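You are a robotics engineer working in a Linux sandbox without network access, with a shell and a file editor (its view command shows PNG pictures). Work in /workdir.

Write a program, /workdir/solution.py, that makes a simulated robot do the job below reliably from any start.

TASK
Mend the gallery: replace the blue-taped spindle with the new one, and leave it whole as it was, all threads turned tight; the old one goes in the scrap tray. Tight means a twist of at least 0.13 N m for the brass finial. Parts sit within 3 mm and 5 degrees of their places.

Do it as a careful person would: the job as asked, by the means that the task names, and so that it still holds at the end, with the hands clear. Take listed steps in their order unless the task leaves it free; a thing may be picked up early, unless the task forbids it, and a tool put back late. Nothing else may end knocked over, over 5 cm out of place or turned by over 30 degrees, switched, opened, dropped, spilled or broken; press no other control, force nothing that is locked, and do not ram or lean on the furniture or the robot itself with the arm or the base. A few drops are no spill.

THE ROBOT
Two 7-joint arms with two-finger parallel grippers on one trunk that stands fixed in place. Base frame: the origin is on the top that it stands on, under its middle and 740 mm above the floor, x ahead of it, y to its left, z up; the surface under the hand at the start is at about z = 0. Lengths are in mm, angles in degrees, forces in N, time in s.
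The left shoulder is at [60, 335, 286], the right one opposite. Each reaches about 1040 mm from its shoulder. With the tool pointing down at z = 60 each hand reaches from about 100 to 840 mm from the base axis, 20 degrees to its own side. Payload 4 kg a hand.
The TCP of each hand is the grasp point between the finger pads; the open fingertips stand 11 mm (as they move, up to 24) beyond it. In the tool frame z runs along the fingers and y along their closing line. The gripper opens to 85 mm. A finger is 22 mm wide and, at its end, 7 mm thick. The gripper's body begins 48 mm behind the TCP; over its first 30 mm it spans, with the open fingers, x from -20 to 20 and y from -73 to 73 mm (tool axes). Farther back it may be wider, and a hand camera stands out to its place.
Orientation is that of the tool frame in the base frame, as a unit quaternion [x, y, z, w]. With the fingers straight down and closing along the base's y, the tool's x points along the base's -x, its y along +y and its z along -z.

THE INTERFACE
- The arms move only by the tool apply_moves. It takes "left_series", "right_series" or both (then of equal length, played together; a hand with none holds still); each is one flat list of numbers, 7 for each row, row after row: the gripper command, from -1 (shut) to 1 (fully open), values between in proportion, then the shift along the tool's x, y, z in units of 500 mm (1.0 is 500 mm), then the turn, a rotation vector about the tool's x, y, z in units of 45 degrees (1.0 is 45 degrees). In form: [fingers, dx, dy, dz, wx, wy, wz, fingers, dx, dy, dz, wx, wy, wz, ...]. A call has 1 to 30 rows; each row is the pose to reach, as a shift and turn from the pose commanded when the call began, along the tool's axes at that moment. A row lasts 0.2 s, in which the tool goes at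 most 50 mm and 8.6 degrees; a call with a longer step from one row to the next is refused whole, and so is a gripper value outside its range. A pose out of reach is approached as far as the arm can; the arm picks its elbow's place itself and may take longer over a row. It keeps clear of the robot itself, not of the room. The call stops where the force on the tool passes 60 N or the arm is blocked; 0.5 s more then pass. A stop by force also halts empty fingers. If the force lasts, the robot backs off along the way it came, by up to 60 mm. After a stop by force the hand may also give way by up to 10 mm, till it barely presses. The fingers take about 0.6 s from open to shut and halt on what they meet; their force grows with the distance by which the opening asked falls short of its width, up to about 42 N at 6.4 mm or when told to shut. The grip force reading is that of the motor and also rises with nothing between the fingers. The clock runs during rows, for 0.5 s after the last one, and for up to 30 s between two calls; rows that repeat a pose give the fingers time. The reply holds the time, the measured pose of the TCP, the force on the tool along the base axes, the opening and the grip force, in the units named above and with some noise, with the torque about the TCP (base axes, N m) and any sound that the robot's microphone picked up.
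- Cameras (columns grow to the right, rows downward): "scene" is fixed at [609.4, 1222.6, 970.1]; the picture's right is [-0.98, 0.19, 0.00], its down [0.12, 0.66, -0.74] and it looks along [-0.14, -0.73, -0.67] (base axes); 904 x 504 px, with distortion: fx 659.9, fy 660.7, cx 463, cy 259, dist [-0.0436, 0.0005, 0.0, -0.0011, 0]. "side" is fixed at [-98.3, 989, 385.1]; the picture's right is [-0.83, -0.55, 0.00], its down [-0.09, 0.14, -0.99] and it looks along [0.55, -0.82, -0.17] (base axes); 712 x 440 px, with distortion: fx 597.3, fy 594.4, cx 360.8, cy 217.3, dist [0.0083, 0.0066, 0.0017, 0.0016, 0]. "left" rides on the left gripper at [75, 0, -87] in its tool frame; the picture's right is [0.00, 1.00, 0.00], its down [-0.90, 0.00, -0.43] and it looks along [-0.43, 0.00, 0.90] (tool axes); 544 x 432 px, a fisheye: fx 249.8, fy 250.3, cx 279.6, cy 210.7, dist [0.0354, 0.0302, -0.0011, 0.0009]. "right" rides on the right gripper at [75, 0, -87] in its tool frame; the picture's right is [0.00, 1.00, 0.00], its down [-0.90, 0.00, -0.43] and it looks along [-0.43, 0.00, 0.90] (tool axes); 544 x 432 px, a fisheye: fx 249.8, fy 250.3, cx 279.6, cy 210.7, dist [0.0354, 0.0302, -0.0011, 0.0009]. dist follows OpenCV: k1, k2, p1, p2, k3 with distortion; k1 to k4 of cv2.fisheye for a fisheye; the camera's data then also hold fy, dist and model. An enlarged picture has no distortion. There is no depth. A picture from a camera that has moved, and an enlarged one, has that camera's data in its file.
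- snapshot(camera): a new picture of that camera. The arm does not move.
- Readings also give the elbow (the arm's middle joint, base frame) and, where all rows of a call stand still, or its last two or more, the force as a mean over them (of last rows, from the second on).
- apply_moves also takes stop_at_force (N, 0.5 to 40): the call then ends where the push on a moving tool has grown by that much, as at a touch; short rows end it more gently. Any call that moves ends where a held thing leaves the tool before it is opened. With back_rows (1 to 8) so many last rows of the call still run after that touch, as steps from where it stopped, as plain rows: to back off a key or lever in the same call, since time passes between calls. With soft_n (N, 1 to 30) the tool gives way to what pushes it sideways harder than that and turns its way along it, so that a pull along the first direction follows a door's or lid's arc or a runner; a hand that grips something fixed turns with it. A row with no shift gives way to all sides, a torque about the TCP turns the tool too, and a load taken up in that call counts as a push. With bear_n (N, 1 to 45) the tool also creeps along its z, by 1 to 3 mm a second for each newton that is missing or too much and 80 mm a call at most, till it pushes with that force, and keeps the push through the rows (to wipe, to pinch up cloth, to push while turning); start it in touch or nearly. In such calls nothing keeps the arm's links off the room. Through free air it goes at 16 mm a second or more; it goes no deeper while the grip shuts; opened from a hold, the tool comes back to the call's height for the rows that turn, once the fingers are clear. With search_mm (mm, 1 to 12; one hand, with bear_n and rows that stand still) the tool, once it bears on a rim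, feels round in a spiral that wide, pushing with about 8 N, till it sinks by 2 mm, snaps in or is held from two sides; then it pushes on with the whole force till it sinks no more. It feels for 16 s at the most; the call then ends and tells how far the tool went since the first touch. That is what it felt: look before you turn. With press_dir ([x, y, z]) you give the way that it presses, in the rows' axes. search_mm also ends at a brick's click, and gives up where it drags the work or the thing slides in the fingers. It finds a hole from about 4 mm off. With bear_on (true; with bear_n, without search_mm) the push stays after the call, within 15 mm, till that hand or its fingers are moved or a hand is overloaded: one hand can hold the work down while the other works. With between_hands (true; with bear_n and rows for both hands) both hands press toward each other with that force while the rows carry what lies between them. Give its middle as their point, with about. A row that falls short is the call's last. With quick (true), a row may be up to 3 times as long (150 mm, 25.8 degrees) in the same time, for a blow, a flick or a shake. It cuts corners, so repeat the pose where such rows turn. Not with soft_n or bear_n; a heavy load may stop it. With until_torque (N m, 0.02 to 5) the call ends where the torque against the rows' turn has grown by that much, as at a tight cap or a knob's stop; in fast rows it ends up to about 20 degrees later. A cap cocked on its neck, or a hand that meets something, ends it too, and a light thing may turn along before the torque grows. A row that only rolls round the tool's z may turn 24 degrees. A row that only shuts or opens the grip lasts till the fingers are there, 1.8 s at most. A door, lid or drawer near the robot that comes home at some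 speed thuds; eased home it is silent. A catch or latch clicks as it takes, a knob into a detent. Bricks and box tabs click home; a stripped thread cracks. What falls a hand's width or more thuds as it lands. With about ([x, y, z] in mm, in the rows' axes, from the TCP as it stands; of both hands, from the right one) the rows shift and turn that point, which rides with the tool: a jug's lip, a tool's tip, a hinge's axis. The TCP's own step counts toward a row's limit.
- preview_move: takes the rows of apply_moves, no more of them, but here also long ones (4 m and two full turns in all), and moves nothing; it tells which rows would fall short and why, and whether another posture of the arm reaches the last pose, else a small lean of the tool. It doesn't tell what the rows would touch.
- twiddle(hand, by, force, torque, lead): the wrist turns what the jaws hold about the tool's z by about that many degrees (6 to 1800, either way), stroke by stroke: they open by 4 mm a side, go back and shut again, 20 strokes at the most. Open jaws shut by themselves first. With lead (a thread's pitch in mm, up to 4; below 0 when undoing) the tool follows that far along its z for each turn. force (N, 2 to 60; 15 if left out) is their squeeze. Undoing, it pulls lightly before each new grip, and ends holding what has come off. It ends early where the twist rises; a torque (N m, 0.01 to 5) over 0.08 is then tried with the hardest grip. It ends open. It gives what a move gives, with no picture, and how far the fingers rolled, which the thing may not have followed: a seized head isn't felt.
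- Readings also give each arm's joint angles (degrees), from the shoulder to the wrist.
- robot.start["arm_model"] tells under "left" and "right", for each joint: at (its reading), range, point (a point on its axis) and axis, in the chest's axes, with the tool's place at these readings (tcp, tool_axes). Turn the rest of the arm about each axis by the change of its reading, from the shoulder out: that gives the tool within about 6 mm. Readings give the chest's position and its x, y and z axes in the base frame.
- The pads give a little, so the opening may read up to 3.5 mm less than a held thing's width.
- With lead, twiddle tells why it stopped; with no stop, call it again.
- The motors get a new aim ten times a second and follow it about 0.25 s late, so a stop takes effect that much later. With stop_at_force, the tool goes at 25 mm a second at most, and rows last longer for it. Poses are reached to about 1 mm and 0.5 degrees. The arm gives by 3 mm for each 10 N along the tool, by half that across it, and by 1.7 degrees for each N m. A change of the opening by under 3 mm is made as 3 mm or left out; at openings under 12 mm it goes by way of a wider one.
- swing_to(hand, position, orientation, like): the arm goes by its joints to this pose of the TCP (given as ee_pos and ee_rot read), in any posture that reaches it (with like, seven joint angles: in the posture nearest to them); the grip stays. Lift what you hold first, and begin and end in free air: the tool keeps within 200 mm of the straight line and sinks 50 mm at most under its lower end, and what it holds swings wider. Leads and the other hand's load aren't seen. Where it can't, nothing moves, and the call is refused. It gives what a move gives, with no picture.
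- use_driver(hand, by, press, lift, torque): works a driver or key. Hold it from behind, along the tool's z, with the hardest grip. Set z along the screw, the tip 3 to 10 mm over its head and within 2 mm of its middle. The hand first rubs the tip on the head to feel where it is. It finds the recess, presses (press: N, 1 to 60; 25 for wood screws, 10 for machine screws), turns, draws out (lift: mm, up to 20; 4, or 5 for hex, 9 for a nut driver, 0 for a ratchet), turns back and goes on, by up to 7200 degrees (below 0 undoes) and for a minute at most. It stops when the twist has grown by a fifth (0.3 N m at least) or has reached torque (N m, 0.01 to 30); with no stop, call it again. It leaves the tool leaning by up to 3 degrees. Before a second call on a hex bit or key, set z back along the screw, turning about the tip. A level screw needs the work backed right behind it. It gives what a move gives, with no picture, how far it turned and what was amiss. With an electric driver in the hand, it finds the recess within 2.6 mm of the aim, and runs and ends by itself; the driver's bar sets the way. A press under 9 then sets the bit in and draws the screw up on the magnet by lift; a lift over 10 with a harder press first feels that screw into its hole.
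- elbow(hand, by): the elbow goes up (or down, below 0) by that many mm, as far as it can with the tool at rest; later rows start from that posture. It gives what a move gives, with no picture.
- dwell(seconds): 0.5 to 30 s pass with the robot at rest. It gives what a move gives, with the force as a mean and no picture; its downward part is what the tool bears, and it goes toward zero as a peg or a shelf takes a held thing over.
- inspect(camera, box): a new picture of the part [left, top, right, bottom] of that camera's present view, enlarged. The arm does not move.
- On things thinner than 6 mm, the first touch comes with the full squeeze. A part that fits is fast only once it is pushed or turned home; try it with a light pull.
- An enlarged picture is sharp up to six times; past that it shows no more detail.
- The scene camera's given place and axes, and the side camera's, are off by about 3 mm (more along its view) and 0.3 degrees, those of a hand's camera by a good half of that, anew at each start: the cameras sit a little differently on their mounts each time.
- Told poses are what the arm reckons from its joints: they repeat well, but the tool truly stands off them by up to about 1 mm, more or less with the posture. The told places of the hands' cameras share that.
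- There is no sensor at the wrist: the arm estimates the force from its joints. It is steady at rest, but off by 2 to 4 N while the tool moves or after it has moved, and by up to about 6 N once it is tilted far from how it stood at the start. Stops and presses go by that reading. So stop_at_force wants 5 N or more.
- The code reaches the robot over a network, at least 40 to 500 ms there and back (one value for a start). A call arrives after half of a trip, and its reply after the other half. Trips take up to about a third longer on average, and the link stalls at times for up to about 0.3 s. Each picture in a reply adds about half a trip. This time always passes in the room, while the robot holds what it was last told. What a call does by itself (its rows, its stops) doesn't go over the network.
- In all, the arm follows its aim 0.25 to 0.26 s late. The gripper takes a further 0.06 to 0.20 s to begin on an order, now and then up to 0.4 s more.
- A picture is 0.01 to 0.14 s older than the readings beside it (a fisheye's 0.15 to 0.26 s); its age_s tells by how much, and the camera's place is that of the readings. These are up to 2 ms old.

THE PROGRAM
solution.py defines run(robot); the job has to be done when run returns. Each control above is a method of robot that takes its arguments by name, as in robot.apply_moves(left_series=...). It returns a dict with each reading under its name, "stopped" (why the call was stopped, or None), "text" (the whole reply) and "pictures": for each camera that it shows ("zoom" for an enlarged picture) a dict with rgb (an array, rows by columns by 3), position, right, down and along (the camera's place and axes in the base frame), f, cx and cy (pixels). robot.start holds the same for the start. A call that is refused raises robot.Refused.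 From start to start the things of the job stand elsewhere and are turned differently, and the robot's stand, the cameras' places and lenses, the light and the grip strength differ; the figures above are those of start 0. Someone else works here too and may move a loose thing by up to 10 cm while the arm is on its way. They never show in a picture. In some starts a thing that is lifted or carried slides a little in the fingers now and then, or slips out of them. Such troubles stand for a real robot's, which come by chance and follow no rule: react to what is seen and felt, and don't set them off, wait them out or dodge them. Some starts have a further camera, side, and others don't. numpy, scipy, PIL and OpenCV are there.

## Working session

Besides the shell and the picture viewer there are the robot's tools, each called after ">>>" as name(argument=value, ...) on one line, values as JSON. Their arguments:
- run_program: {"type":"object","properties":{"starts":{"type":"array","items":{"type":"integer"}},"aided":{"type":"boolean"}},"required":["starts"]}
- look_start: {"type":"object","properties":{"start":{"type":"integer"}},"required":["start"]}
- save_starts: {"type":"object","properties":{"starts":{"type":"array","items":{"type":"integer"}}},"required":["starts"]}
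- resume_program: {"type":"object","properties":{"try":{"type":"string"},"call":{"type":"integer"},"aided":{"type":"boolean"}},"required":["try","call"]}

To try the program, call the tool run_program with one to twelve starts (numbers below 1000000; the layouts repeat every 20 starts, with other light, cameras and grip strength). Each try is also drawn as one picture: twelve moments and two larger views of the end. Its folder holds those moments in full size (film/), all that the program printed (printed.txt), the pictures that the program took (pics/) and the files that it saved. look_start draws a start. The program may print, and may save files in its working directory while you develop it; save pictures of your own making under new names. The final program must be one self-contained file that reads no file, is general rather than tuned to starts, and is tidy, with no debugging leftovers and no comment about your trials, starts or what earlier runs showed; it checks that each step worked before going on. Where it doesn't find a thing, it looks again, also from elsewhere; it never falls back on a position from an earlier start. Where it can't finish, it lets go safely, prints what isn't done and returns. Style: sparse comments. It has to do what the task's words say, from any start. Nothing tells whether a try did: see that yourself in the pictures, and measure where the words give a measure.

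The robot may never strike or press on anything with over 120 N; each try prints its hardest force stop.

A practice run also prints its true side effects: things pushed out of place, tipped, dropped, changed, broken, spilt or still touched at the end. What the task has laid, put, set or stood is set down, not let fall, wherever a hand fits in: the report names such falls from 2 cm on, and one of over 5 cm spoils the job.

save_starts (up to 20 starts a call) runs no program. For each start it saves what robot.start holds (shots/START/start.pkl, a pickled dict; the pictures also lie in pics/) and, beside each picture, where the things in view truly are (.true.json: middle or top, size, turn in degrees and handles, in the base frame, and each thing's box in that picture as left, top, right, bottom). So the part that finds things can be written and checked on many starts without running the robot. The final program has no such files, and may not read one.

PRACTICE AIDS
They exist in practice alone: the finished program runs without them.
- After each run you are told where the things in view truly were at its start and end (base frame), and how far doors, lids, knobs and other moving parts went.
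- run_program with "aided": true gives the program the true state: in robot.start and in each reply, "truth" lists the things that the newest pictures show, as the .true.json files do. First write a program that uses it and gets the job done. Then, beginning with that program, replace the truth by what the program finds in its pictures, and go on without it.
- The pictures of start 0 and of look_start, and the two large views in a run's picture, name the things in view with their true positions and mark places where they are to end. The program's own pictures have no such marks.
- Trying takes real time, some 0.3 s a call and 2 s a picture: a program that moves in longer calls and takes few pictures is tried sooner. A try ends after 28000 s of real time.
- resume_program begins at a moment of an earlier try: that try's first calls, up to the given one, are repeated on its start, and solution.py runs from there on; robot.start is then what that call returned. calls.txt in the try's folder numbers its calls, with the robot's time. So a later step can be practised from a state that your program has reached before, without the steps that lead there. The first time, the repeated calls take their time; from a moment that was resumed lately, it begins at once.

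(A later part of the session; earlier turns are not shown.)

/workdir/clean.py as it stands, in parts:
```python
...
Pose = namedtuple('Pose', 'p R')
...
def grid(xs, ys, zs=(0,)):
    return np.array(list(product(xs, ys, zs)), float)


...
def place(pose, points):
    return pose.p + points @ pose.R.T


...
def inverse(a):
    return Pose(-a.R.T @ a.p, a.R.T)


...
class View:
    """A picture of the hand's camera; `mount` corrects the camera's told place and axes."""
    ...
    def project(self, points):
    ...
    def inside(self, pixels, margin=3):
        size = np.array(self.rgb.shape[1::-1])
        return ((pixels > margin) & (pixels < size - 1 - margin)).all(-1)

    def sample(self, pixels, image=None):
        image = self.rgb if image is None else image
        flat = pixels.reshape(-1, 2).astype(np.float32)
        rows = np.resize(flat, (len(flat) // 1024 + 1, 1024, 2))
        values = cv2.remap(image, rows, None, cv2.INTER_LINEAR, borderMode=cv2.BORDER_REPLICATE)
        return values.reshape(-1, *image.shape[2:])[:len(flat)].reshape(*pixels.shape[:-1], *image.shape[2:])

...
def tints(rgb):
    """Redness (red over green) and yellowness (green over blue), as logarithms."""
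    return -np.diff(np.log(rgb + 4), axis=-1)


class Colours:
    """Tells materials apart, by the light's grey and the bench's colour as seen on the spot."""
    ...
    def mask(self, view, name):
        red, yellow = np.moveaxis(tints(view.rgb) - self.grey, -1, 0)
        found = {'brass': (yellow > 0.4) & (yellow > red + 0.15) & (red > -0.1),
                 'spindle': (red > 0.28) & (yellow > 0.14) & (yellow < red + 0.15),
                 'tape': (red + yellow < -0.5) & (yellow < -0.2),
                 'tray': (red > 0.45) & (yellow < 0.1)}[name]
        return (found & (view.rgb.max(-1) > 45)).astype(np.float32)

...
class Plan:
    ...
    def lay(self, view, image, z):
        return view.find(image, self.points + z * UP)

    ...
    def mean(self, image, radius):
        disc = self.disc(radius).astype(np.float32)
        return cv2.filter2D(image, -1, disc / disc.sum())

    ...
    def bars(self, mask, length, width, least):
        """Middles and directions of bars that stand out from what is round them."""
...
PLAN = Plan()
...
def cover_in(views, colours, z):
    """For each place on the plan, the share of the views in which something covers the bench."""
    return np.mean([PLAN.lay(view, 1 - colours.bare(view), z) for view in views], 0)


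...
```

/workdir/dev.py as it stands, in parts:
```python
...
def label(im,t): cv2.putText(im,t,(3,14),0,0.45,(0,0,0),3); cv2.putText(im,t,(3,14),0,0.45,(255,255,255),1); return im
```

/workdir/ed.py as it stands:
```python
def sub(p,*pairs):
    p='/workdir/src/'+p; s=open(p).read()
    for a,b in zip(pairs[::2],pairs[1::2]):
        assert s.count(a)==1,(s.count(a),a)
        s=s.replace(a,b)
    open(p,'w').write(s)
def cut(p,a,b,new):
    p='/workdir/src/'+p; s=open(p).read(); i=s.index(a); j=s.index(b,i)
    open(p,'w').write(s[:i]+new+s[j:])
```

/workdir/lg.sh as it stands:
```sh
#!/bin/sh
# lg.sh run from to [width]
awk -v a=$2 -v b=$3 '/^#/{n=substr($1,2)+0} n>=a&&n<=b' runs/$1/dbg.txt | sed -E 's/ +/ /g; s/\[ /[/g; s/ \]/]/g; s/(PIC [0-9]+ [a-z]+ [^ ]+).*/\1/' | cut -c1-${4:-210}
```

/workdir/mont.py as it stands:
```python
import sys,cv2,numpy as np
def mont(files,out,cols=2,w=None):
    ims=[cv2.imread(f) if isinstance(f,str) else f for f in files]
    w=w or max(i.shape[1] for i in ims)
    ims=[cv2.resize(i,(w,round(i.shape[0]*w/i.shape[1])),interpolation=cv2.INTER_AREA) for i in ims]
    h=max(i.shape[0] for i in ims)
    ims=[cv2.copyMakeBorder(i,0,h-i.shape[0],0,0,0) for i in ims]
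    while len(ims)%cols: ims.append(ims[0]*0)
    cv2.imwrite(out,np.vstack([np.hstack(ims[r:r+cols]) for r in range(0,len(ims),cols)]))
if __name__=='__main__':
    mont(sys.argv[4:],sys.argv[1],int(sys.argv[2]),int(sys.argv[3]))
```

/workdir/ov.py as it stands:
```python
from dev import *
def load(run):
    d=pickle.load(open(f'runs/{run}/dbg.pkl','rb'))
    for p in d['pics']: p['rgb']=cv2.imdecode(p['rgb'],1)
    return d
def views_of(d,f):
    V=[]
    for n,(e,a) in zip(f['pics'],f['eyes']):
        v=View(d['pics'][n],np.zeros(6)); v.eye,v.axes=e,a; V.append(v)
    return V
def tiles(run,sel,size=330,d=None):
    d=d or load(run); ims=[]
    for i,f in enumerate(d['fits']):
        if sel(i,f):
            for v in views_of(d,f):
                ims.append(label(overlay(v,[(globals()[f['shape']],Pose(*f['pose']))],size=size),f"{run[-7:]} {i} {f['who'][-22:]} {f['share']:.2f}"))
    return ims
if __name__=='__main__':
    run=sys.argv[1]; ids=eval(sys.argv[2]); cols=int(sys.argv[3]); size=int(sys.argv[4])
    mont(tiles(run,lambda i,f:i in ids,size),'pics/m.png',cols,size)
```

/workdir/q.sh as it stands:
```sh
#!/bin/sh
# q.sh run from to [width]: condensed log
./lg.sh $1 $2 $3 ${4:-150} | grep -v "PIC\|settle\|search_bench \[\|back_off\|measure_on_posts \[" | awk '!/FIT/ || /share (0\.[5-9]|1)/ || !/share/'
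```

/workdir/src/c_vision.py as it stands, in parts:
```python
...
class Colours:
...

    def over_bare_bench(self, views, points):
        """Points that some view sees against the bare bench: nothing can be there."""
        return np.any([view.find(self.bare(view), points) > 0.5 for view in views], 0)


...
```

View /workdir/pics/m.png

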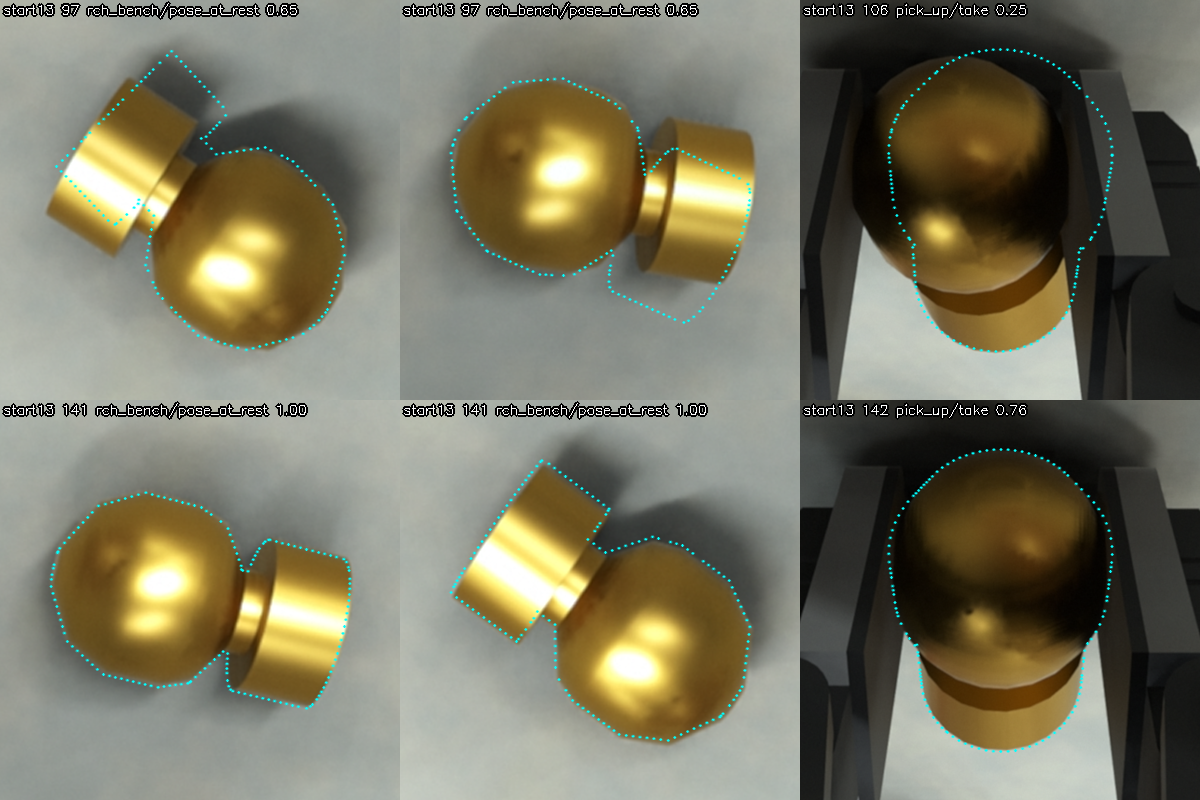

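```bash
cd /workdir; for r in "033_start7 196 240" "033_start10 280 314"; do ./lg.sh $r 150 | grep "PIC\|FIT" | grep -v "inspect" | cut -c1-130; echo; done; cat dev.py | head -40
```

```text
#197 PIC 51 snapshot search_bench
#199 PIC 52 snapshot search_bench
#201 PIC 53 snapshot search_bench
#203 PIC 54 snapshot search_bench
#205 PIC 55 snapshot search_bench
 FIT 85 search_bench/pose_at_rest RAIL [289.87 518.35 0.] d [7.87 2.35 0.] rot [0. 0. 0.09] share 0.34
 FIT 86 search_bench/pose_at_rest RAIL [289.94 511.87 15.] d [7.94 -11.13 0.] rot [0. 0. 0.2] share 0.57
 FIT 87 search_bench/pose_at_rest RAIL [289.98 511.5 4.27] d [0.04 -0.37 -10.73] rot [0.46 -0.22 0.16] share 0.00
 FIT 88 search_bench/pose_at_rest RAIL [373.59 519.61 0.] d [-4.41 1.61 0.] rot [0. 0. 0.12] share 0.00
 FIT 89 search_bench/pose_at_rest RAIL [385.68 518.05 15.] d [7.68 -6.95 0.] rot [0. 0. 0.16] share 0.33
 FIT 90 search_bench/pose_at_rest RAIL [393.51 511.26 -3.98] d [7.83 -6.79 -18.98] rot [1.22 -0.41 0.29] share 0.00
 FIT 91 search_bench/pose_at_rest RAIL [461.53 518.11 0.] d [-12.47 0.11 0.] rot [0. 0. 0.13] share 0.38
 FIT 92 search_bench/pose_at_rest RAIL [466.77 526.74 15.] d [-7.23 1.74 0.] rot [0. 0. 0.23] share 0.32
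 FIT 93 search_bench/pose_at_rest RAIL [458.76 518.6 -1.27] d [-2.76 0.49 -1.27] rot [10.31 -0.19 0.06] share 0.58
#219 PIC 62 snapshot search_bench
#221 PIC 63 snapshot search_bench
#223 PIC 64 snapshot search_bench
#225 PIC 65 snapshot search_bench
 FIT 94 search_bench/pose_at_rest RAIL [333.93 69.61 0.] d [9.93 -6.39 0.] rot [0. 0. -0.3] share 0.11
 FIT 95 search_bench/pose_at_rest RAIL [328.08 71.26 15.] d [7.22 -10.99 0.] rot [-0. -0. 0.32] share 0.08
 FIT 96 search_bench/pose_at_rest RAIL [332.86 69.39 2.53] d [-1.07 -0.22 2.53] rot [0.52 -1.27 -0.01] share 0.12
 FIT 97 search_bench/pose_at_rest RAIL [259.1 -51.82 0.] d [-8.9 -1.82 0.] rot [0. 0. 0.27] share 0.38
 FIT 98 search_bench/pose_at_rest RAIL [255.97 -34.54 15.] d [-12.03 8.46 0.] rot [0. 0. 0.08] share 0.19
 FIT 99 search_bench/pose_at_rest RAIL [260.52 -50.92 -9.26] d [1.41 0.89 -9.26] rot [-1.66 -0.4 -0.11] share 0.39
 FIT 100 search_bench/pose_at_rest RAIL [380.18 -156.5 0.] d [0.18 -0.5 0.] rot [0. 0. 1.19] share 0.18
 FIT 101 search_bench/pose_at_rest RAIL [382.3 -148.22 15.] d [9.3 7.64 0.] rot [-0. -0. 1.27] share 0.16
 FIT 102 search_bench/pose_at_rest RAIL [381.56 -156.56 3.27] d [1.38 -0.06 3.27] rot [-1.12 10.37 0.18] share 0.23
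#239 PIC 72 snapshot lift_rail/reserve_spot
 FIT 103 lift_rail/reserve_spot/choose_spot/spare_in SPINDLE [413. 334.23 14.] d [3. 2.23 0.] rot [0. 0. 0.] share 0.39
 FIT 104 lift_rail/reserve_spot/choose_spot/spare_in SPINDLE [221.81 326.93 14.] d [-0.19 0.93 0.] rot [0. 0. 0.] share 0.38
 FIT 105 lift_rail/reserve_spot/choose_spot/spare_in SPINDLE [382.8 333.48 14.] d [6.8 3.48 0.] rot [0. 0. 0.] share 0.29
 FIT 106 lift_rail/reserve_spot/choose_spot/spare_in SPINDLE [350.74 333.52 14.] d [6.74 3.52 0.] rot [0. 0. 0.] share 0.15
 FIT 107 lift_rail/reserve_spot/choose_spot/spare_in SPINDLE [289.38 328.4 14.] d [-6.62 -1.6 0.] rot [0. 0. 0.] share 0.32

#281 PIC 81 snapshot search_bench
#283 PIC 82 snapshot search_bench
#285 PIC 83 snapshot search_bench
#287 PIC 84 snapshot search_bench
#289 PIC 85 snapshot search_bench
#291 PIC 86 snapshot search_bench
#293 PIC 87 snapshot search_bench
#295 PIC 88 snapshot search_bench
 FIT 109 search_bench/pose_at_rest RAIL [418.91 198.56 0.] d [-3.09 0.56 0.] rot [0. 0. 0.7] share 0.11
 FIT 110 search_bench/pose_at_rest RAIL [410.29 197.47 15.] d [-11.71 -7.53 0.] rot [0. 0. 0.13] share 0.10
 FIT 111 search_bench/pose_at_rest RAIL [418.19 199.48 1.9] d [-0.72 0.92 1.9] rot [-3.37 0.21 0.39] share 0.12
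#301 PIC 91 snapshot search_bench
#303 PIC 92 snapshot search_bench
 FIT 112 search_bench/pose_at_rest RAIL [382.83 -31.58 0.] d [10.83 -7.58 0.] rot [0. 0. -0.5] share 0.12
 FIT 113 search_bench/pose_at_rest RAIL [377.18 -28.73 15.] d [8.32 -10.98 0.] rot [-0. 0. -0.35] share 0.09
 FIT 114 search_bench/pose_at_rest RAIL [384.03 -30.99 1.9] d [1.2 0.59 1.9] rot [-1.35 -1.27 -0.16] share 0.11
 FIT 115 search_bench/pose_at_rest RAIL [308.48 -151.88 0.] d [-5.52 -5.88 0.] rot [0. 0. 2.38] share 0.00
 FIT 116 search_bench/pose_at_rest RAIL [306.08 -135.14 15.] d [-8.19 3.87 0.] rot [0. 0. 2.22] share 0.19
 FIT 117 search_bench/pose_at_rest RAIL [305.57 -135.31 16.96] d [-0.52 -0.18 1.96] rot [-2.47 -0.43 0.07] share 0.26
#313 PIC 97 snapshot lift_rail/reserve_spot

import sys,glob,json,pickle
for f in ('a_geom','b_shapes','c_vision'): exec(open(f'/workdir/src/{f}.py').read())
from mont import mont
def overlay(view,items,crop=None,scale=None,size=360):
    im=view.lens['rgb'][:,:,::-1].copy()
    pts=[view.outline(s,p)[1] for s,p in items]
    al=np.vstack(pts)
    if not len(al): return cv2.resize(im,(size,size))
    c=(al.min(0)+al.max(0))/2; h=crop or (al.max(0)-al.min(0)).max()*0.65+4
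    k=size/(2*h); M=np.array([[k,0,size/2-k*c[0]],[0,k,size/2-k*c[1]]])
    im=cv2.warpAffine(im,M,(size,size),flags=cv2.INTER_CUBIC)
    for q in al: cv2.circle(im,tuple(np.round((q*k+M[:,2])*8).astype(int)),6,(255,255,0),-1,cv2.LINE_AA,3)
    return im
def label(im,t): cv2.putText(im,t,(3,14),0,0.45,(0,0,0),3); cv2.putText(im,t,(3,14),0,0.45,(255,255,255),1); return im
```

```bash
cd /workdir; cat > t8.py <<'E'
from ov import *
def ctx(run):
    d=load(run); C=Colours.__new__(Colours); C.grey=d['grey']; C.bench=d['bench']
    return d,C,(lambda n:View(d['pics'][n],d['mount']))
if __name__=='__main__':
    ims=[]
    for run,prs in (('033_start7',[(52,53),(54,55)]),('033_start10',[(83,84),(85,86)])):
        d,C,V=ctx(run)
        for pr in prs:
            vs=[V(n) for n in pr]
            for v in vs: ims.append(cv2.resize(v.lens['rgb'][:,56:488,::-1],(400,400)))
            c=cover_in(vs,C,7)[:300,100:400]
            ims.append(cv2.resize(np.dstack([(c*255).astype(np.uint8)]*3)[::-1,::-1],(400,400)))
    mont(ims,'pics/m.png',3,400)
E
python3 t8.py
```

```text
(no output)
```

View /workdir/pics/m.png

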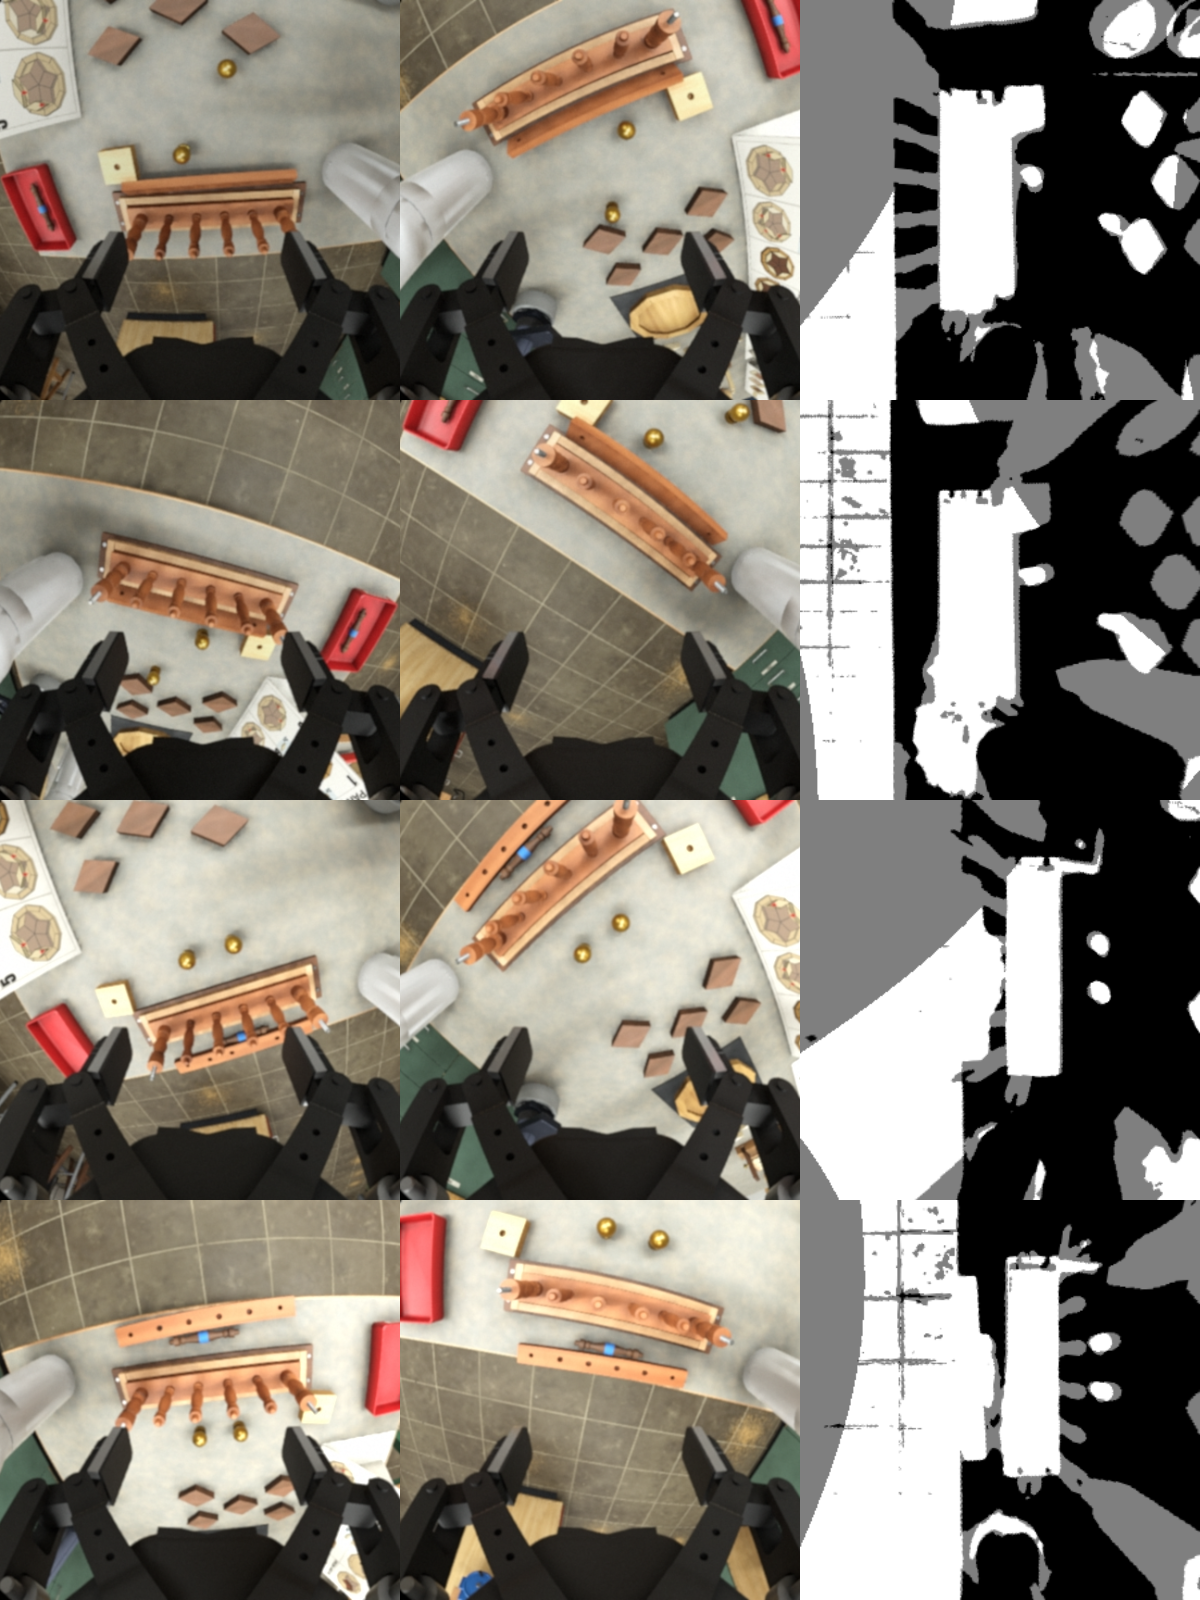

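```bash
cd /workdir; cat > t9.py <<'E'
from t8 import *
import re
ims=[]
for run in ('033_start7','033_start10','025_start2','032_start7','033_start6','025_start8','025_start31'):
    d,C,V=ctx(run); G=Pose(*d['gallery'])
    ns=[p['_n'] for p in d['pics'] if p['who'].endswith('search_bench') and p.get('model')=='fisheye']
    prs=[(a,a+1) for a in ns if a+1 in ns and d['pics'][a+1]['call']-d['pics'][a]['call']==2]
    seen=[];k=0
    for pr in prs:
        if seen and pr[0]==seen[-1][1]: continue
        seen.append(pr)
    for pr in (seen[1:3] if len(seen)>5 else seen[:1]):
        vs=[V(n) for n in pr]
        wood=np.mean([PLAN.lay(v,C.mask(v,'spindle'),12) for v in vs],0)
        x,y,_=np.moveaxis(place(inverse(G),PLAN.points),-1,0)
        wood[(abs(x)<150)&(abs(y)<30)]=0
        b=PLAN.bars(wood,270,28,0.3)
        print(run,pr,[(place(inverse(G),p)[:2].round().tolist(),round(yaw)) for p,yaw in b[:4]])
        ims.append(label(cv2.resize(np.dstack([(wood[:300,100:400]*255).astype(np.uint8)]*3)[::-1,::-1],(280,280)),run))
mont(ims,'pics/m.png',4,280)
E
python3 t9.py
```

```text
033_start7 (52, 53) [([-1.0, -50.0], 0)]
033_start7 (54, 55) [([0.0, -54.0], 0)]
033_start10 (48, 49) []
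033_start10 (56, 57) []
025_start2 (56, 57) [([-3.0, -162.0], 11)]
025_start2 (60, 61) [([-3.0, -162.0], 13)]
032_start7 (62, 63) [([-11.0, 63.0], 0)]
032_start7 (64, 65) [([-11.0, 65.0], 0)]
033_start6 (52, 53) []
033_start6 (54, 55) []
025_start8 (59, 60) []
025_start8 (63, 64) []
025_start31 (48, 49) []
```

View /workdir/pics/m.png

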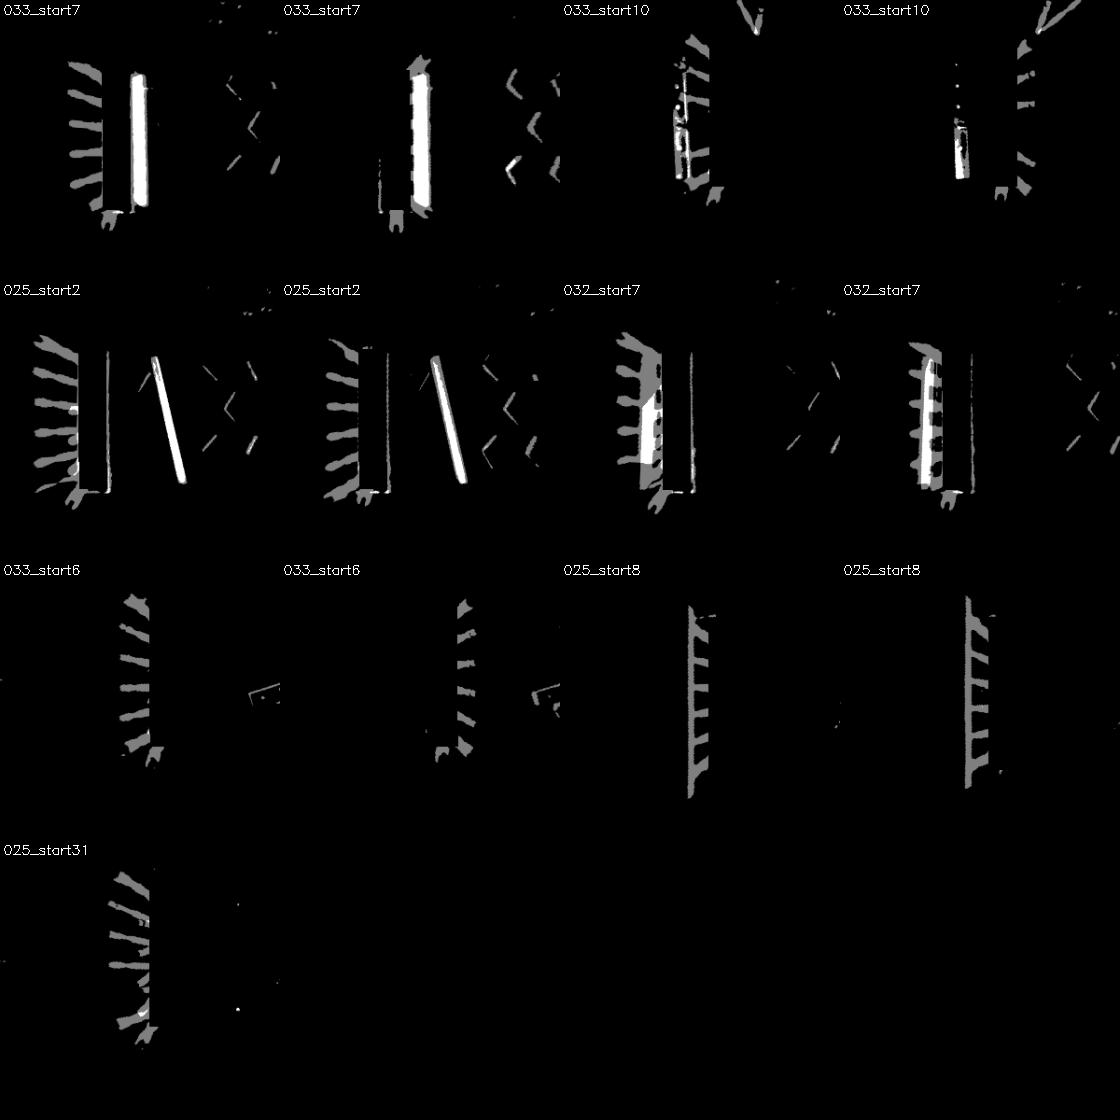

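```bash
cd /workdir; cat > t9.py <<'E'
from t8 import *
import glob
for f in sorted(glob.glob('runs/0[23][0-9]_*/dbg.pkl')):
    run=f.split('/')[1]
    if run<'024' or '026'<run<'032': continue
    d,C,V=ctx(run); G=Pose(*d['gallery'])
    n=[p['_n'] for p in d['pics'] if p['who'].endswith('survey')][1]
    v=V(n)
    def t(P):
        px=v.project(P); c=np.median(v.sample(px[v.inside(px)]),0); return (tints(c)-C.grey).round(2), round(c.mean()/C.bench.mean(),2)
    print(run,'rail',*t(place(G,grid(range(0,80,5),(-5,5),[135]))),'floor',*t(place(G,grid(range(0,200,10),(170,200,230)))),'bench',(tints(C.bench)-C.grey).round(2))
E
python3 t9.py
```

```text
024_start1 rail [0.25 0.17] 0.95 floor [0.01 0.01] 0.68 bench [-0.06 -0.09]
024_start12 rail [-0.07  0.13] 0.91 floor [-0.   -0.01] 0.66 bench [-0.11 -0.12]
024_start2 rail [0.32 0.24] 1.07 floor [0.05 0.08] 0.78 bench [-0.  0.]
024_start5 rail [-0.06  0.07] 0.94 floor [-0.01 -0.02] 0.73 bench [-0.08 -0.13]
024_start8 rail [0.18 0.11] 0.96 floor [-0.01 -0.  ] 0.62 bench [-0.08 -0.12]
024_start9 rail [0.22 0.13] 1.0 floor [-0.01 -0.01] 0.64 bench [-0.07 -0.1 ]
025_start2 rail [0.32 0.25] 1.07 floor [0.05 0.08] 0.78 bench [-0.  0.]
025_start30 rail [0.25 0.13] 0.94 floor [-0.01 -0.02] 0.56 bench [-0.07 -0.11]
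025_start31 rail [0.21 0.13] 0.97 floor [-0.01 -0.01] 0.7 bench [-0.07 -0.12]
025_start33 rail [0.31 0.27] 0.88 floor [0.06 0.11] 0.58 bench [-0.01 -0.01]
025_start35 rail [0.18 0.12] 0.98 floor [-0.   -0.02] 0.72 bench [-0.08 -0.11]
025_start8 rail [0.19 0.11] 0.95 floor [-0.   -0.01] 0.62 bench [-0.08 -0.12]
032_start13 rail [0.25 0.15] 1.0 floor [-0.   -0.02] 0.77 bench [-0.06 -0.1 ]
032_start6 rail [0.24 0.15] 0.89 floor [ 0. -0.] 0.64 bench [-0.05 -0.08]
032_start7 rail [0.3  0.26] 0.9 floor [0.05 0.1 ] 0.61 bench [-0.01 -0.01]
033_start10 rail [0.2  0.13] 0.86 floor [-0.01 -0.02] 0.57 bench [-0.07 -0.12]
033_start11 rail [0.16 0.13] 0.9 floor [-0.01 -0.02] 0.61 bench [-0.07 -0.12]
033_start13 rail [0.25 0.16] 1.0 floor [-0.   -0.02] 0.77 bench [-0.07 -0.1 ]
033_start6 rail [0.24 0.15] 0.89 floor [ 0.01 -0.  ] 0.64 bench [-0.05 -0.08]
033_start7 rail [0.3  0.25] 0.89 floor [0.05 0.1 ] 0.61 bench [-0.01 -0.01]
```

```bash
cd /workdir; ./q.sh 033_start10 148 156 170; echo ...; ./lg.sh 033_start10 163 200 120 | grep FIT | tail -12; echo ...; ./q.sh 033_start10 216 240 200
```

```text
#148 387.1 take_out_old/scrap_old/pull_old/reach_in [327.3 345.3 154.2] e [-0.1 -0.1 -0.2] yaw 89.9 [-0. -47.] F [0.2, 0.0, -0.3] Mz 0.13 w 27.9 0.1 j [-43 37 3 120 -38 7
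#149 390.4 take_out_old/scrap_old/pull_old/reach_in/feel [327.5 300.5 122.7] e [0. -0.1 -0.3] yaw 89.8 [-0.2 -47.] F [1.2, -0.2, -0.4] Mz -0.17 w 27.9 0.1 j [-40 41 0 126
#151 392.4 take_out_old/scrap_old/pull_old/take/grip [327.7 300.8 122.9] e [0.2 0.2 -0.1] yaw 89.9 [-0. -47.] F [1.1, -0.2, -0.3] Mz -0.15 w 14.7 30.2 j [-40 41 0 126 -44
#152 394.0 take_out_old/scrap_old/pull_old/draw_out/feel [327.8 300.4 143.1] e [0.3 -0.2 0.1] yaw 89.9 [-0.1 -46.9] F [0.0, 0.4, 0.1] Mz 0.13 w 14.7 31.2 j [-40 37 1 125 
#153 395.0 scrap/find_tray [327.1 301. 245.] e [0. 0. 0.] yaw 90.1 [0.1 -46.7] F [0.4, -0.2, 0.1] Mz 0.05 w 0.0 24.5 j [-39 22 2 121 -39 82 -27] stopped in row 3 (left ha
FAILED bring old spindle | the old spindle slipped out of the fingers | t 396.9 #155
#156 398.3 take_out_old/scrap_old/straighten/swing [327.1 300.2 350.4] e [0. -0.8 0.4] yaw 89.9 [0. -46.7] F [-0.2, -0.6, -0.4] Mz 0.05 w 12.0 0.2 j [-38 11 2 111 -39 98 
...
 FIT 68 take_out_old/scrap_old/search_bench/pose_at_rest SPINDLE [191.66 240.62 7.8] d [0.86 3.52 0.] rot [0. 0. 1.54] s
 FIT 69 take_out_old/scrap_old/search_bench/pose_at_rest SPINDLE [194.56 244.12 14.88] d [2.9 3.51 7.08] rot [-12.28 2.2
 FIT 70 take_out_old/scrap_old/search_bench/pose_at_rest SPINDLE [376.79 377.16 7.8] d [-4.47 2.48 0.] rot [0. -0. -2.99
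 FIT 71 take_out_old/scrap_old/search_bench/pose_at_rest SPINDLE [376.86 377.29 8.56] d [0.07 0.13 0.76] rot [-5.33 0.6 
 FIT 72 take_out_old/scrap_old/search_bench/pose_at_rest SPINDLE [575.8 176.72 7.8] d [-8.48 1.5 0.] rot [-0. 0. -0.58] 
 FIT 73 take_out_old/scrap_old/search_bench/pose_at_rest SPINDLE [575.48 175.48 3.66] d [-0.32 -1.24 -4.14] rot [0.8 3.0
 FIT 74 take_out_old/scrap_old/search_bench/pose_at_rest SPINDLE [296.84 265.76 7.8] d [5.85 10.83 0.] rot [0. 0. 0.42] 
 FIT 75 take_out_old/scrap_old/search_bench/pose_at_rest SPINDLE [296.58 267.23 11.18] d [-0.26 1.47 3.38] rot [-5.3 -2.
 FIT 76 take_out_old/scrap_old/search_bench/pose_at_rest SPINDLE [483.65 183.44 7.8] d [-7.85 -6.25 0.] rot [0. 0. 0.6] 
 FIT 77 take_out_old/scrap_old/search_bench/pose_at_rest SPINDLE [486.19 183.3 9.92] d [2.55 -0.14 2.12] rot [-4.97 1.06
 FIT 78 take_out_old/scrap_old/search_bench/pose_at_rest SPINDLE [490.41 202.9 7.8] d [2.84 6.47 0.] rot [0. 0. -0.9] sh
 FIT 79 take_out_old/scrap_old/search_bench/pose_at_rest SPINDLE [490.36 202.35 8.3] d [-0.05 -0.54 0.5] rot [0.01 0.43 
...
#226 528.1 take_out_old/scrap_old/search_bench/straighten/swing [728. 140.2 225.1] e [0. 0. 0.] yaw 64.0 [0.5 -0.1] F [0.1, 0.3, -1.3] Mz -0.15 w 85.3 0.1 j [17 69 47 2 -47 109 -79] left hand out of r
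FAILED bring old spindle | a pose is out of reach | t 529.8 #228
#229 531.4 take_out_old/scrap_old/straighten/swing [726.1 141.2 234.7] e [0. 0. 0.] yaw 64.0 [0.8 -0.2] F [-0.5, 0.6, -0.5] Mz -0.06 w 85.3 0.1 j [17 68 47 2 -47 110 -79] left hand out of reach, appro
#230 533.0 scrap_old/see_scrapped/find_tray [724.9 141.3 244.3] e [0. 0. 0.] yaw 64.0 [1.2 -0.2] F [0.8, 0.7, -0.7] Mz -0.11 w 85.3 0.1 j [17 67 47 2 -47 110 -79] left hand out of reach, approached as
FAILED see_scrapped old spindle | a pose is out of reach | t 534.7 #232
#233 536.1 take_out_old/scrap_old/straighten/swing [723.3 141.9 250.9] e [0. 0. 0.] yaw 64.0 [1.3 -0.3] F [-0.1, -0.4, -1.6] Mz 0.01 w 85.3 0.0 j [17 67 47 2 -46 111 -79] left hand out of reach, appro
#234 537.5 take_out_old/scrap_old/search_bench/straighten/swing [721.9 142. 257.6] e [0. 0. 0.] yaw 64.0 [1.6 -0.4] F [0.2, 0.0, -0.6] Mz -0.14 w 85.3 0.0 j [17 66 47 2 -47 111 -79] left hand out of r
FAILED bring old spindle | a pose is out of reach | t 539.2 #236
#237 540.7 take_out_old/scrap_old/straighten/swing [720.4 142.4 264.4] e [0. 0. 0.] yaw 64.0 [1.8 -0.5] F [-0.4, -0.1, -0.8] Mz -0.04 w 85.3 0.0 j [17 66 47 1 -47 111 -79] left hand out of reach, appr
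#238 542.1 scrap_old/see_scrapped/find_tray [718.7 142.8 270.7] e [0. 0. 0.] yaw 64.0 [2. -0.5] F [0.7, 0.5, -0.9] Mz -0.02 w 85.3 0.0 j [17 65 47 1 -47 112 -79] left hand out of reach, approached as 
FAILED see_scrapped old spindle | a pose is out of reach | t 543.8 #240
```

```bash
cd /workdir; python3 - <<'E'
from ed import *
sub('c_vision.py',
'''    def over_bare_bench(self''','''    def wood(self, view):
        red, yellow = np.moveaxis(tints(view.rgb) - tints(self.bench), -1, 0)
        return ((red > 0.18) & (yellow > 0.1) & (yellow < red + 0.15) & (view.rgb.max(-1) > 45)).astype(np.float32)

    def over_bare_bench(self''')
E
cat > t9.py <<'E'
from t8 import *
ims=[]
for run,kind in (('033_start7','R'),('033_start10','R'),('025_start2','R'),('032_start7','R'),('033_start6','R'),('025_start31','R'),('024_start12','R'),('024_start1','S'),('024_start12','S'),('033_start10','S'),('033_start11','S')):
    d,C,V=ctx(run); G=Pose(*d['gallery'])
    ns=[p['_n'] for p in d['pics'] if p['who'].endswith('search_bench') and p.get('model')=='fisheye']
    prs=[(a,a+1) for a in ns if a+1 in ns and d['pics'][a+1]['call']-d['pics'][a]['call']==2]
    seen=[]
    for pr in prs:
        if seen and pr[0]==seen[-1][1]: continue
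        seen.append(pr)
    for k,pr in enumerate(seen[:4]):
        vs=[V(n) for n in pr]
        wood=np.mean([PLAN.lay(v,np.maximum(C.wood(v),C.mask(v,'tape')),10) for v in vs],0)
        x,y,_=np.moveaxis(place(inverse(G),PLAN.points),-1,0)
        wood[(abs(x)<150)&(abs(y)<32)]=0
        b=PLAN.bars(wood,270,28,0.3) if kind=='R' else PLAN.bars(wood,104,14,0.3)
        print(run,kind,pr,[(*place(inverse(G),p)[:2].round().astype(int).tolist(),round(yaw)) for p,yaw in b[:5]])
        if k==(1 if len(seen)>5 else 0): ims.append(label(cv2.resize(np.dstack([(wood[:300,70:370]*255).astype(np.uint8)]*3)[::-1,::-1],(280,280)),run+kind))
mont(ims,'pics/m.png',4,280)
E
python3 t9.py; grep -h "pose_at_rest SPINDLE.*share 0.[78]" runs/024_start1*/dbg.txt | cut -c1-120
```

```text
033_start7 R (50, 51) [(-3, -47, 0)]
033_start7 R (52, 53) [(-3, -49, 0)]
033_start7 R (54, 55) [(3, -50, 0)]
033_start7 R (62, 63) [(-1, -50, 0), (26, -304, 27), (-285, -12, 0), (-160, 46, 0)]
033_start10 R (40, 41) [(-2, 95, 2)]
033_start10 R (48, 49) [(-2, 95, 0), (36, -309, 151)]
033_start10 R (56, 57) [(0, 97, 2)]
033_start10 R (64, 65) [(0, 95, 2), (486, -399, 0)]
025_start2 R (46, 47) [(-3, -160, 0), (-77, 44, 0)]
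025_start2 R (56, 57) [(-3, -162, 13)]
025_start2 R (60, 61) [(-5, -164, 13)]
025_start2 R (64, 65) [(-9, -168, 13)]
032_start7 R (51, 52) [(1, -160, 0), (-71, 43, 0), (26, -310, 22)]
032_start7 R (62, 63) [(-15, 67, 0)]
032_start7 R (64, 65) [(-17, 67, 0)]
032_start7 R (66, 67) [(-3, 61, 178)]
033_start6 R (50, 51) [(-9, -306, 107)]
033_start6 R (52, 53) [(-13, -308, 104)]
033_start6 R (54, 55) []
033_start6 R (58, 59) [(482, -398, 0), (-16, 46, 0)]
025_start31 R (48, 49) [(-1, -159, 0), (-87, 45, 0), (29, -311, 22)]
025_start31 R (59, 60) []
025_start31 R (73, 74) [(-83, 37, 0), (35, -311, 151)]
024_start12 R (44, 45) []
024_start12 R (55, 56) [(-25, -36, 0)]
024_start12 R (66, 67) [(391, -277, 91), (-25, -38, 0)]
024_start12 R (76, 77) [(-9, -232, 7), (31, -326, 162), (-25, -38, 0), (393, -275, 89)]
024_start1 S (38, 39) [(126, -122, 167), (-84, -165, 179), (84, -166, 0), (-155, 4, 87), (-121, 38, 0)]
024_start1 S (58, 59) [(-108, -36, 0), (84, -166, 0), (-86, -165, 179), (-139, 74, 121), (-89, 39, 0)]
024_start1 S (69, 70) [(-55, 39, 0), (-1, 39, 0), (47, 38, 0), (117, 38, 0), (-110, -34, 0)]
024_start1 S (83, 84) [(-87, 39, 0), (-47, 39, 0), (9, 39, 0), (61, 38, 0), (-110, -34, 179)]
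024_start12 S (44, 45) [(313, -45, 92), (-85, 38, 0), (85, 38, 0), (119, -125, 58), (-13, -38, 0)]
024_start12 S (55, 56) [(-107, -36, 0), (31, -222, 0), (-135, 74, 127), (117, -359, 167), (-157, 6, 98)]
024_start12 S (66, 67) [(-107, -36, 0), (-139, 74, 127), (-157, 6, 98), (115, -359, 167), (-19, 82, 87)]
024_start12 S (76, 77) [(-107, -36, 0), (-67, -36, 0), (-89, -234, 6), (331, -183, 173), (-71, -326, 133)]
033_start10 S (40, 41) [(82, 91, 6), (-86, 102, 6), (-155, 2, 87), (217, -106, 138), (20, 105, 0)]
033_start10 S (48, 49) [(-109, -34, 0), (219, -50, 29), (-34, 105, 0), (22, -313, 6), (120, -265, 6)]
033_start10 S (56, 57) [(82, 91, 0), (-86, 84, 0), (-107, 36, 0), (-63, 38, 6), (-18, 79, 87)]
033_start10 S (64, 65) [(86, 109, 179), (-88, 104, 6), (157, -11, 92), (-16, 39, 0), (-76, -270, 6)]
033_start11 S (48, 49) [(-16, -178, 87), (314, -19, 92), (-158, 8, 87), (259, 65, 29)]
033_start11 S (56, 57) [(-110, -36, 0), (-8, -176, 98), (38, -314, 6), (112, -360, 167), (118, -266, 6)]
033_start11 S (64, 65) [(314, -21, 92), (-16, -180, 87), (261, 53, 17), (-109, 36, 0), (-158, -14, 92)]
033_start11 S (72, 73) [(314, -21, 92), (78, -36, 0), (20, -36, 0), (-90, -36, 0), (156, -12, 92)]
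  FIT 71 take_out_old/scrap_old/search_bench/pose_at_rest SPINDLE [526.64 152.22   7.8 ] d [2.37 1.   0.  ] rot [-0.    
  FIT 72 take_out_old/scrap_old/search_bench/pose_at_rest SPINDLE [526.75 152.12   6.94] d [ 0.11 -0.09 -0.86] rot [-0.1
  FIT 75 search_bench/pose_at_rest SPINDLE [445.41 120.83  25.54] d [ 2.87  5.54 17.74] rot [-9.84  5.58 -0.84] share 0.
  FIT 84 search_bench/pose_at_rest SPINDLE [328.22  65.7    7.8 ] d [ 1.22 -0.3   0.  ] rot [ 0.    0.   -0.34] share 0.
  FIT 85 search_bench/pose_at_rest SPINDLE [327.67  65.81   5.2 ] d [-0.55  0.12 -2.6 ] rot [ 0.11 -0.17 -0.02] share 0.
```

View /workdir/pics/m.png

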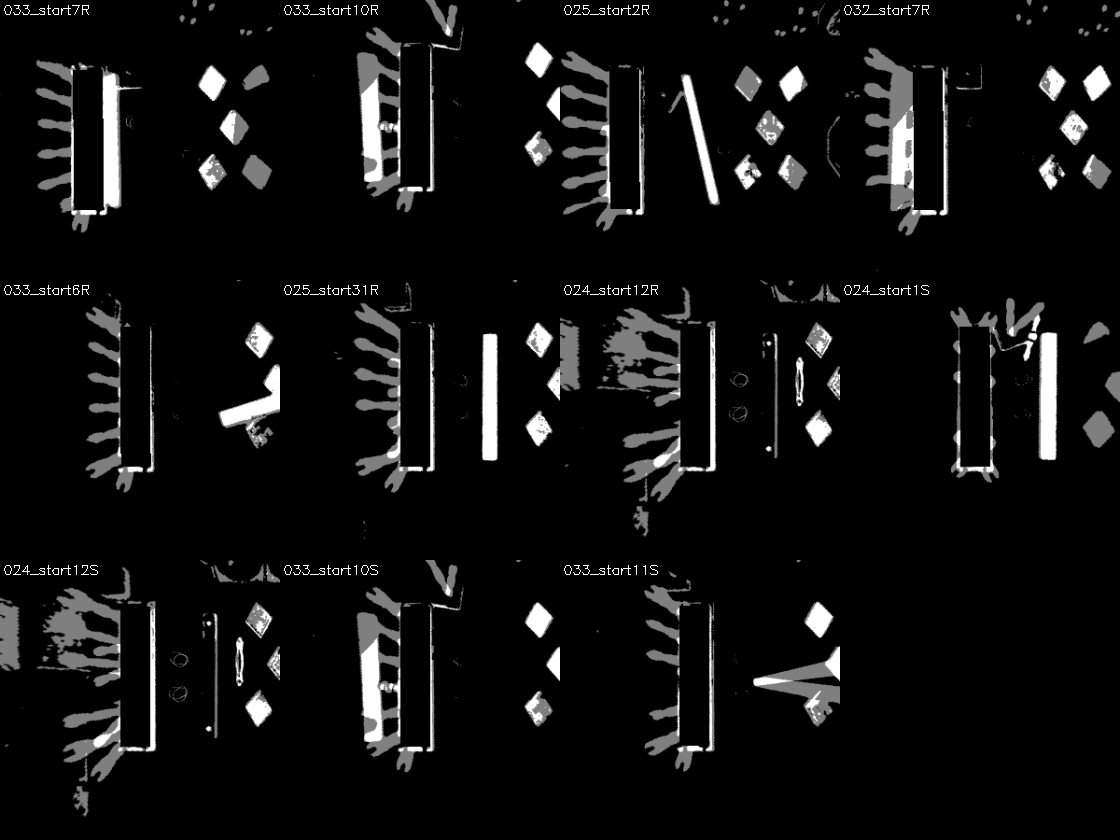

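```bash
cd /workdir; ./lg.sh 033_start11 163 186 175 | grep -v "PIC\|settle"
```

```text
#163 438.3 take_out_old/scrap_old/scrap/set_down/let_go/grip [667.8 318.5 30.2] e [-0. -1.3 -0.1] yaw -89.1 [0.6 -32.8] F [-1.7, -1.9, 1.4] Mz 0.31 w 28.0 0.1 j [-32 70 -41 63
#164 439.9 take_out_old/scrap_old/scrap/set_down/let_go [667.5 344.1 67.6] e [0. -1.4 0.3] yaw -89.1 [0.6 -32.8] F [0.1, -0.3, 1.2] Mz 0.09 w 28.0 0.0 j [-34 68 -41 60 4 66 10
#165 442.4 take_out_old/scrap_old/straighten/swing [667.1 344.6 349.9] e [-0.4 -0.9 -0.1] yaw -89.1 [0.7 -32.7] F [-1.0, -1.2, -1.4] Mz 0.24 w 28.0 0.1 j [-27 54 -43 30 -1 103
#166 SWING 447.5 [-5.7, 3.0, -4.7, 94.5, 0.2, 82.7, 1.0] None
#167 450.5 scrap_old/see_scrapped/find_tray [567.6 260.6 330.] e [1. 0.1 0.] yaw 90.2 [0.3 0.] F [-1.2, 1.0, 0.1] Mz 0.12 w 84.8 0.1 j [14 28 11 66 -5 87 -94] 
#170 451.9 pull_spare/find_spare [521.9 270.6 320.1] e [0.4 0.1 0.1] yaw 90.1 [0.2 0.] F [-0.2, -1.1, 0.7] Mz 0.09 w 84.8 0.0 j [14 21 11 78 -4 81 -94] 
 FIT 68 pull_spare/find_spare/spare_in SPINDLE [337.85 117.34 14.] d [-6.15 -8.66 0.] rot [0. 0. 0.] share 0.47
#172 454.8 pull_spare [338.7 117.6 163.5] e [0.9 0.3 -0.5] yaw 90.2 [0.3 0.2] F [-0.7, -1.0, 1.6] Mz 0.07 w 38.0 0.0 j [39 17 2 117 0 46 -127] 
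 FIT 69 pull_spare SPINDLE [340.77 114.27 14.] d [2.92 -3.07 0.] rot [0.84 -0.11 0.] share 0.30
#174 456.0 back_off/grip [338.9 117.7 163.7] e [1.1 0.4 -0.3] yaw 90.3 [0.3 0.2] F [-0.8, -0.9, 1.7] Mz 0.07 w 50.0 0.1 j [39 17 2 117 0 46 -127] 
#175 457.4 back_off [338.3 117.5 213.7] e [0.5 0.2 -0.3] yaw 90.3 [0.4 0.1] F [0.1, -1.0, -0.1] Mz 0.1 w 50.0 0.0 j [39 12 2 112 0 56 -127] 
FAILED bring new spindle | the new spindle is not where it should be | t 457.4 #175
#176 459.5 see_fitted [330.2 290.6 172.4] e [0.7 0.4 -0.6] yaw 90.2 [0.1 0.2] F [-0.4, -0.5, 0.6] Mz 0.21 w 85.2 0.0 j [20 7 13 128 -2 45 -96] 
 FIT 70 see_fitted SPINDLE [327.27 289.5 23.05] d [-2.25 -0.7 0.05] rot [-2.85 -0.78 0.] share 0.11
#178 460.5 back_off/grip [330.2 290.6 172.7] e [0.7 0.4 -0.3] yaw 90.2 [0.1 0.2] F [-0.4, -0.6, 0.6] Mz 0.2 w 85.2 0.1 j [20 6 13 128 -2 45 -96] 
#179 461.9 back_off [330.2 290.5 213.9] e [0.7 0.3 -0.1] yaw 90.2 [0.2 0.2] F [0.0, 0.3, -0.1] Mz 0.09 w 85.2 0.1 j [21 2 13 124 0 54 -98] 
FAILED see_fitted new spindle | the new spindle is not where it should be | t 461.9 #179
#180 464.4 pull_spare/find_spare [522.1 270.5 319.9] e [0.6 0. -0.1] yaw 90.2 [0.1 0.2] F [-0.5, -1.5, 0.4] Mz 0.11 w 85.2 0.0 j [16 22 14 78 -5 81 -93] 
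 FIT 71 pull_spare/find_spare/spare_in SPINDLE [338.81 118.69 14.] d [-5.19 -7.31 0.] rot [0. 0. 0.] share 0.47
#182 467.3 pull_spare [339.5 118.7 163.2] e [0.7 0. -0.8] yaw 90.2 [-0. 0.2] F [0.8, 0.1, 2.5] Mz 0.22 w 38.5 0.0 j [41 17 5 116 -2 47 -125] 
 FIT 72 pull_spare SPINDLE [339.64 115.38 14.] d [0.82 -3.31 0.] rot [0.85 0.23 0.] share 0.28
#184 468.7 back_off/grip [339.5 118.7 163.4] e [0.7 0. -0.6] yaw 90.2 [-0. 0.2] F [0.6, 0.2, 2.5] Mz 0.26 w 50.5 0.1 j [41 17 5 117 -2 47 -125] 
#185 470.1 back_off [340.2 119.1 213.6] e [1.4 0.4 -0.4] yaw 90.2 [-0. 0.2] F [2.4, 0.0, 2.8] Mz 0.17 w 50.5 0.1 j [41 12 5 112 -1 56 -126] 
FAILED bring new spindle | the new spindle is not where it should be | t 470.1 #185
#186 472.3 see_fitted [330.3 290.9 172.8] e [0.8 0.7 -0.2] yaw 90.2 [-0. 0.2] F [0.8, 0.7, 1.1] Mz 0.16 w 85.2 0.0 j [22 7 15 128 -2 45 -95] 
```

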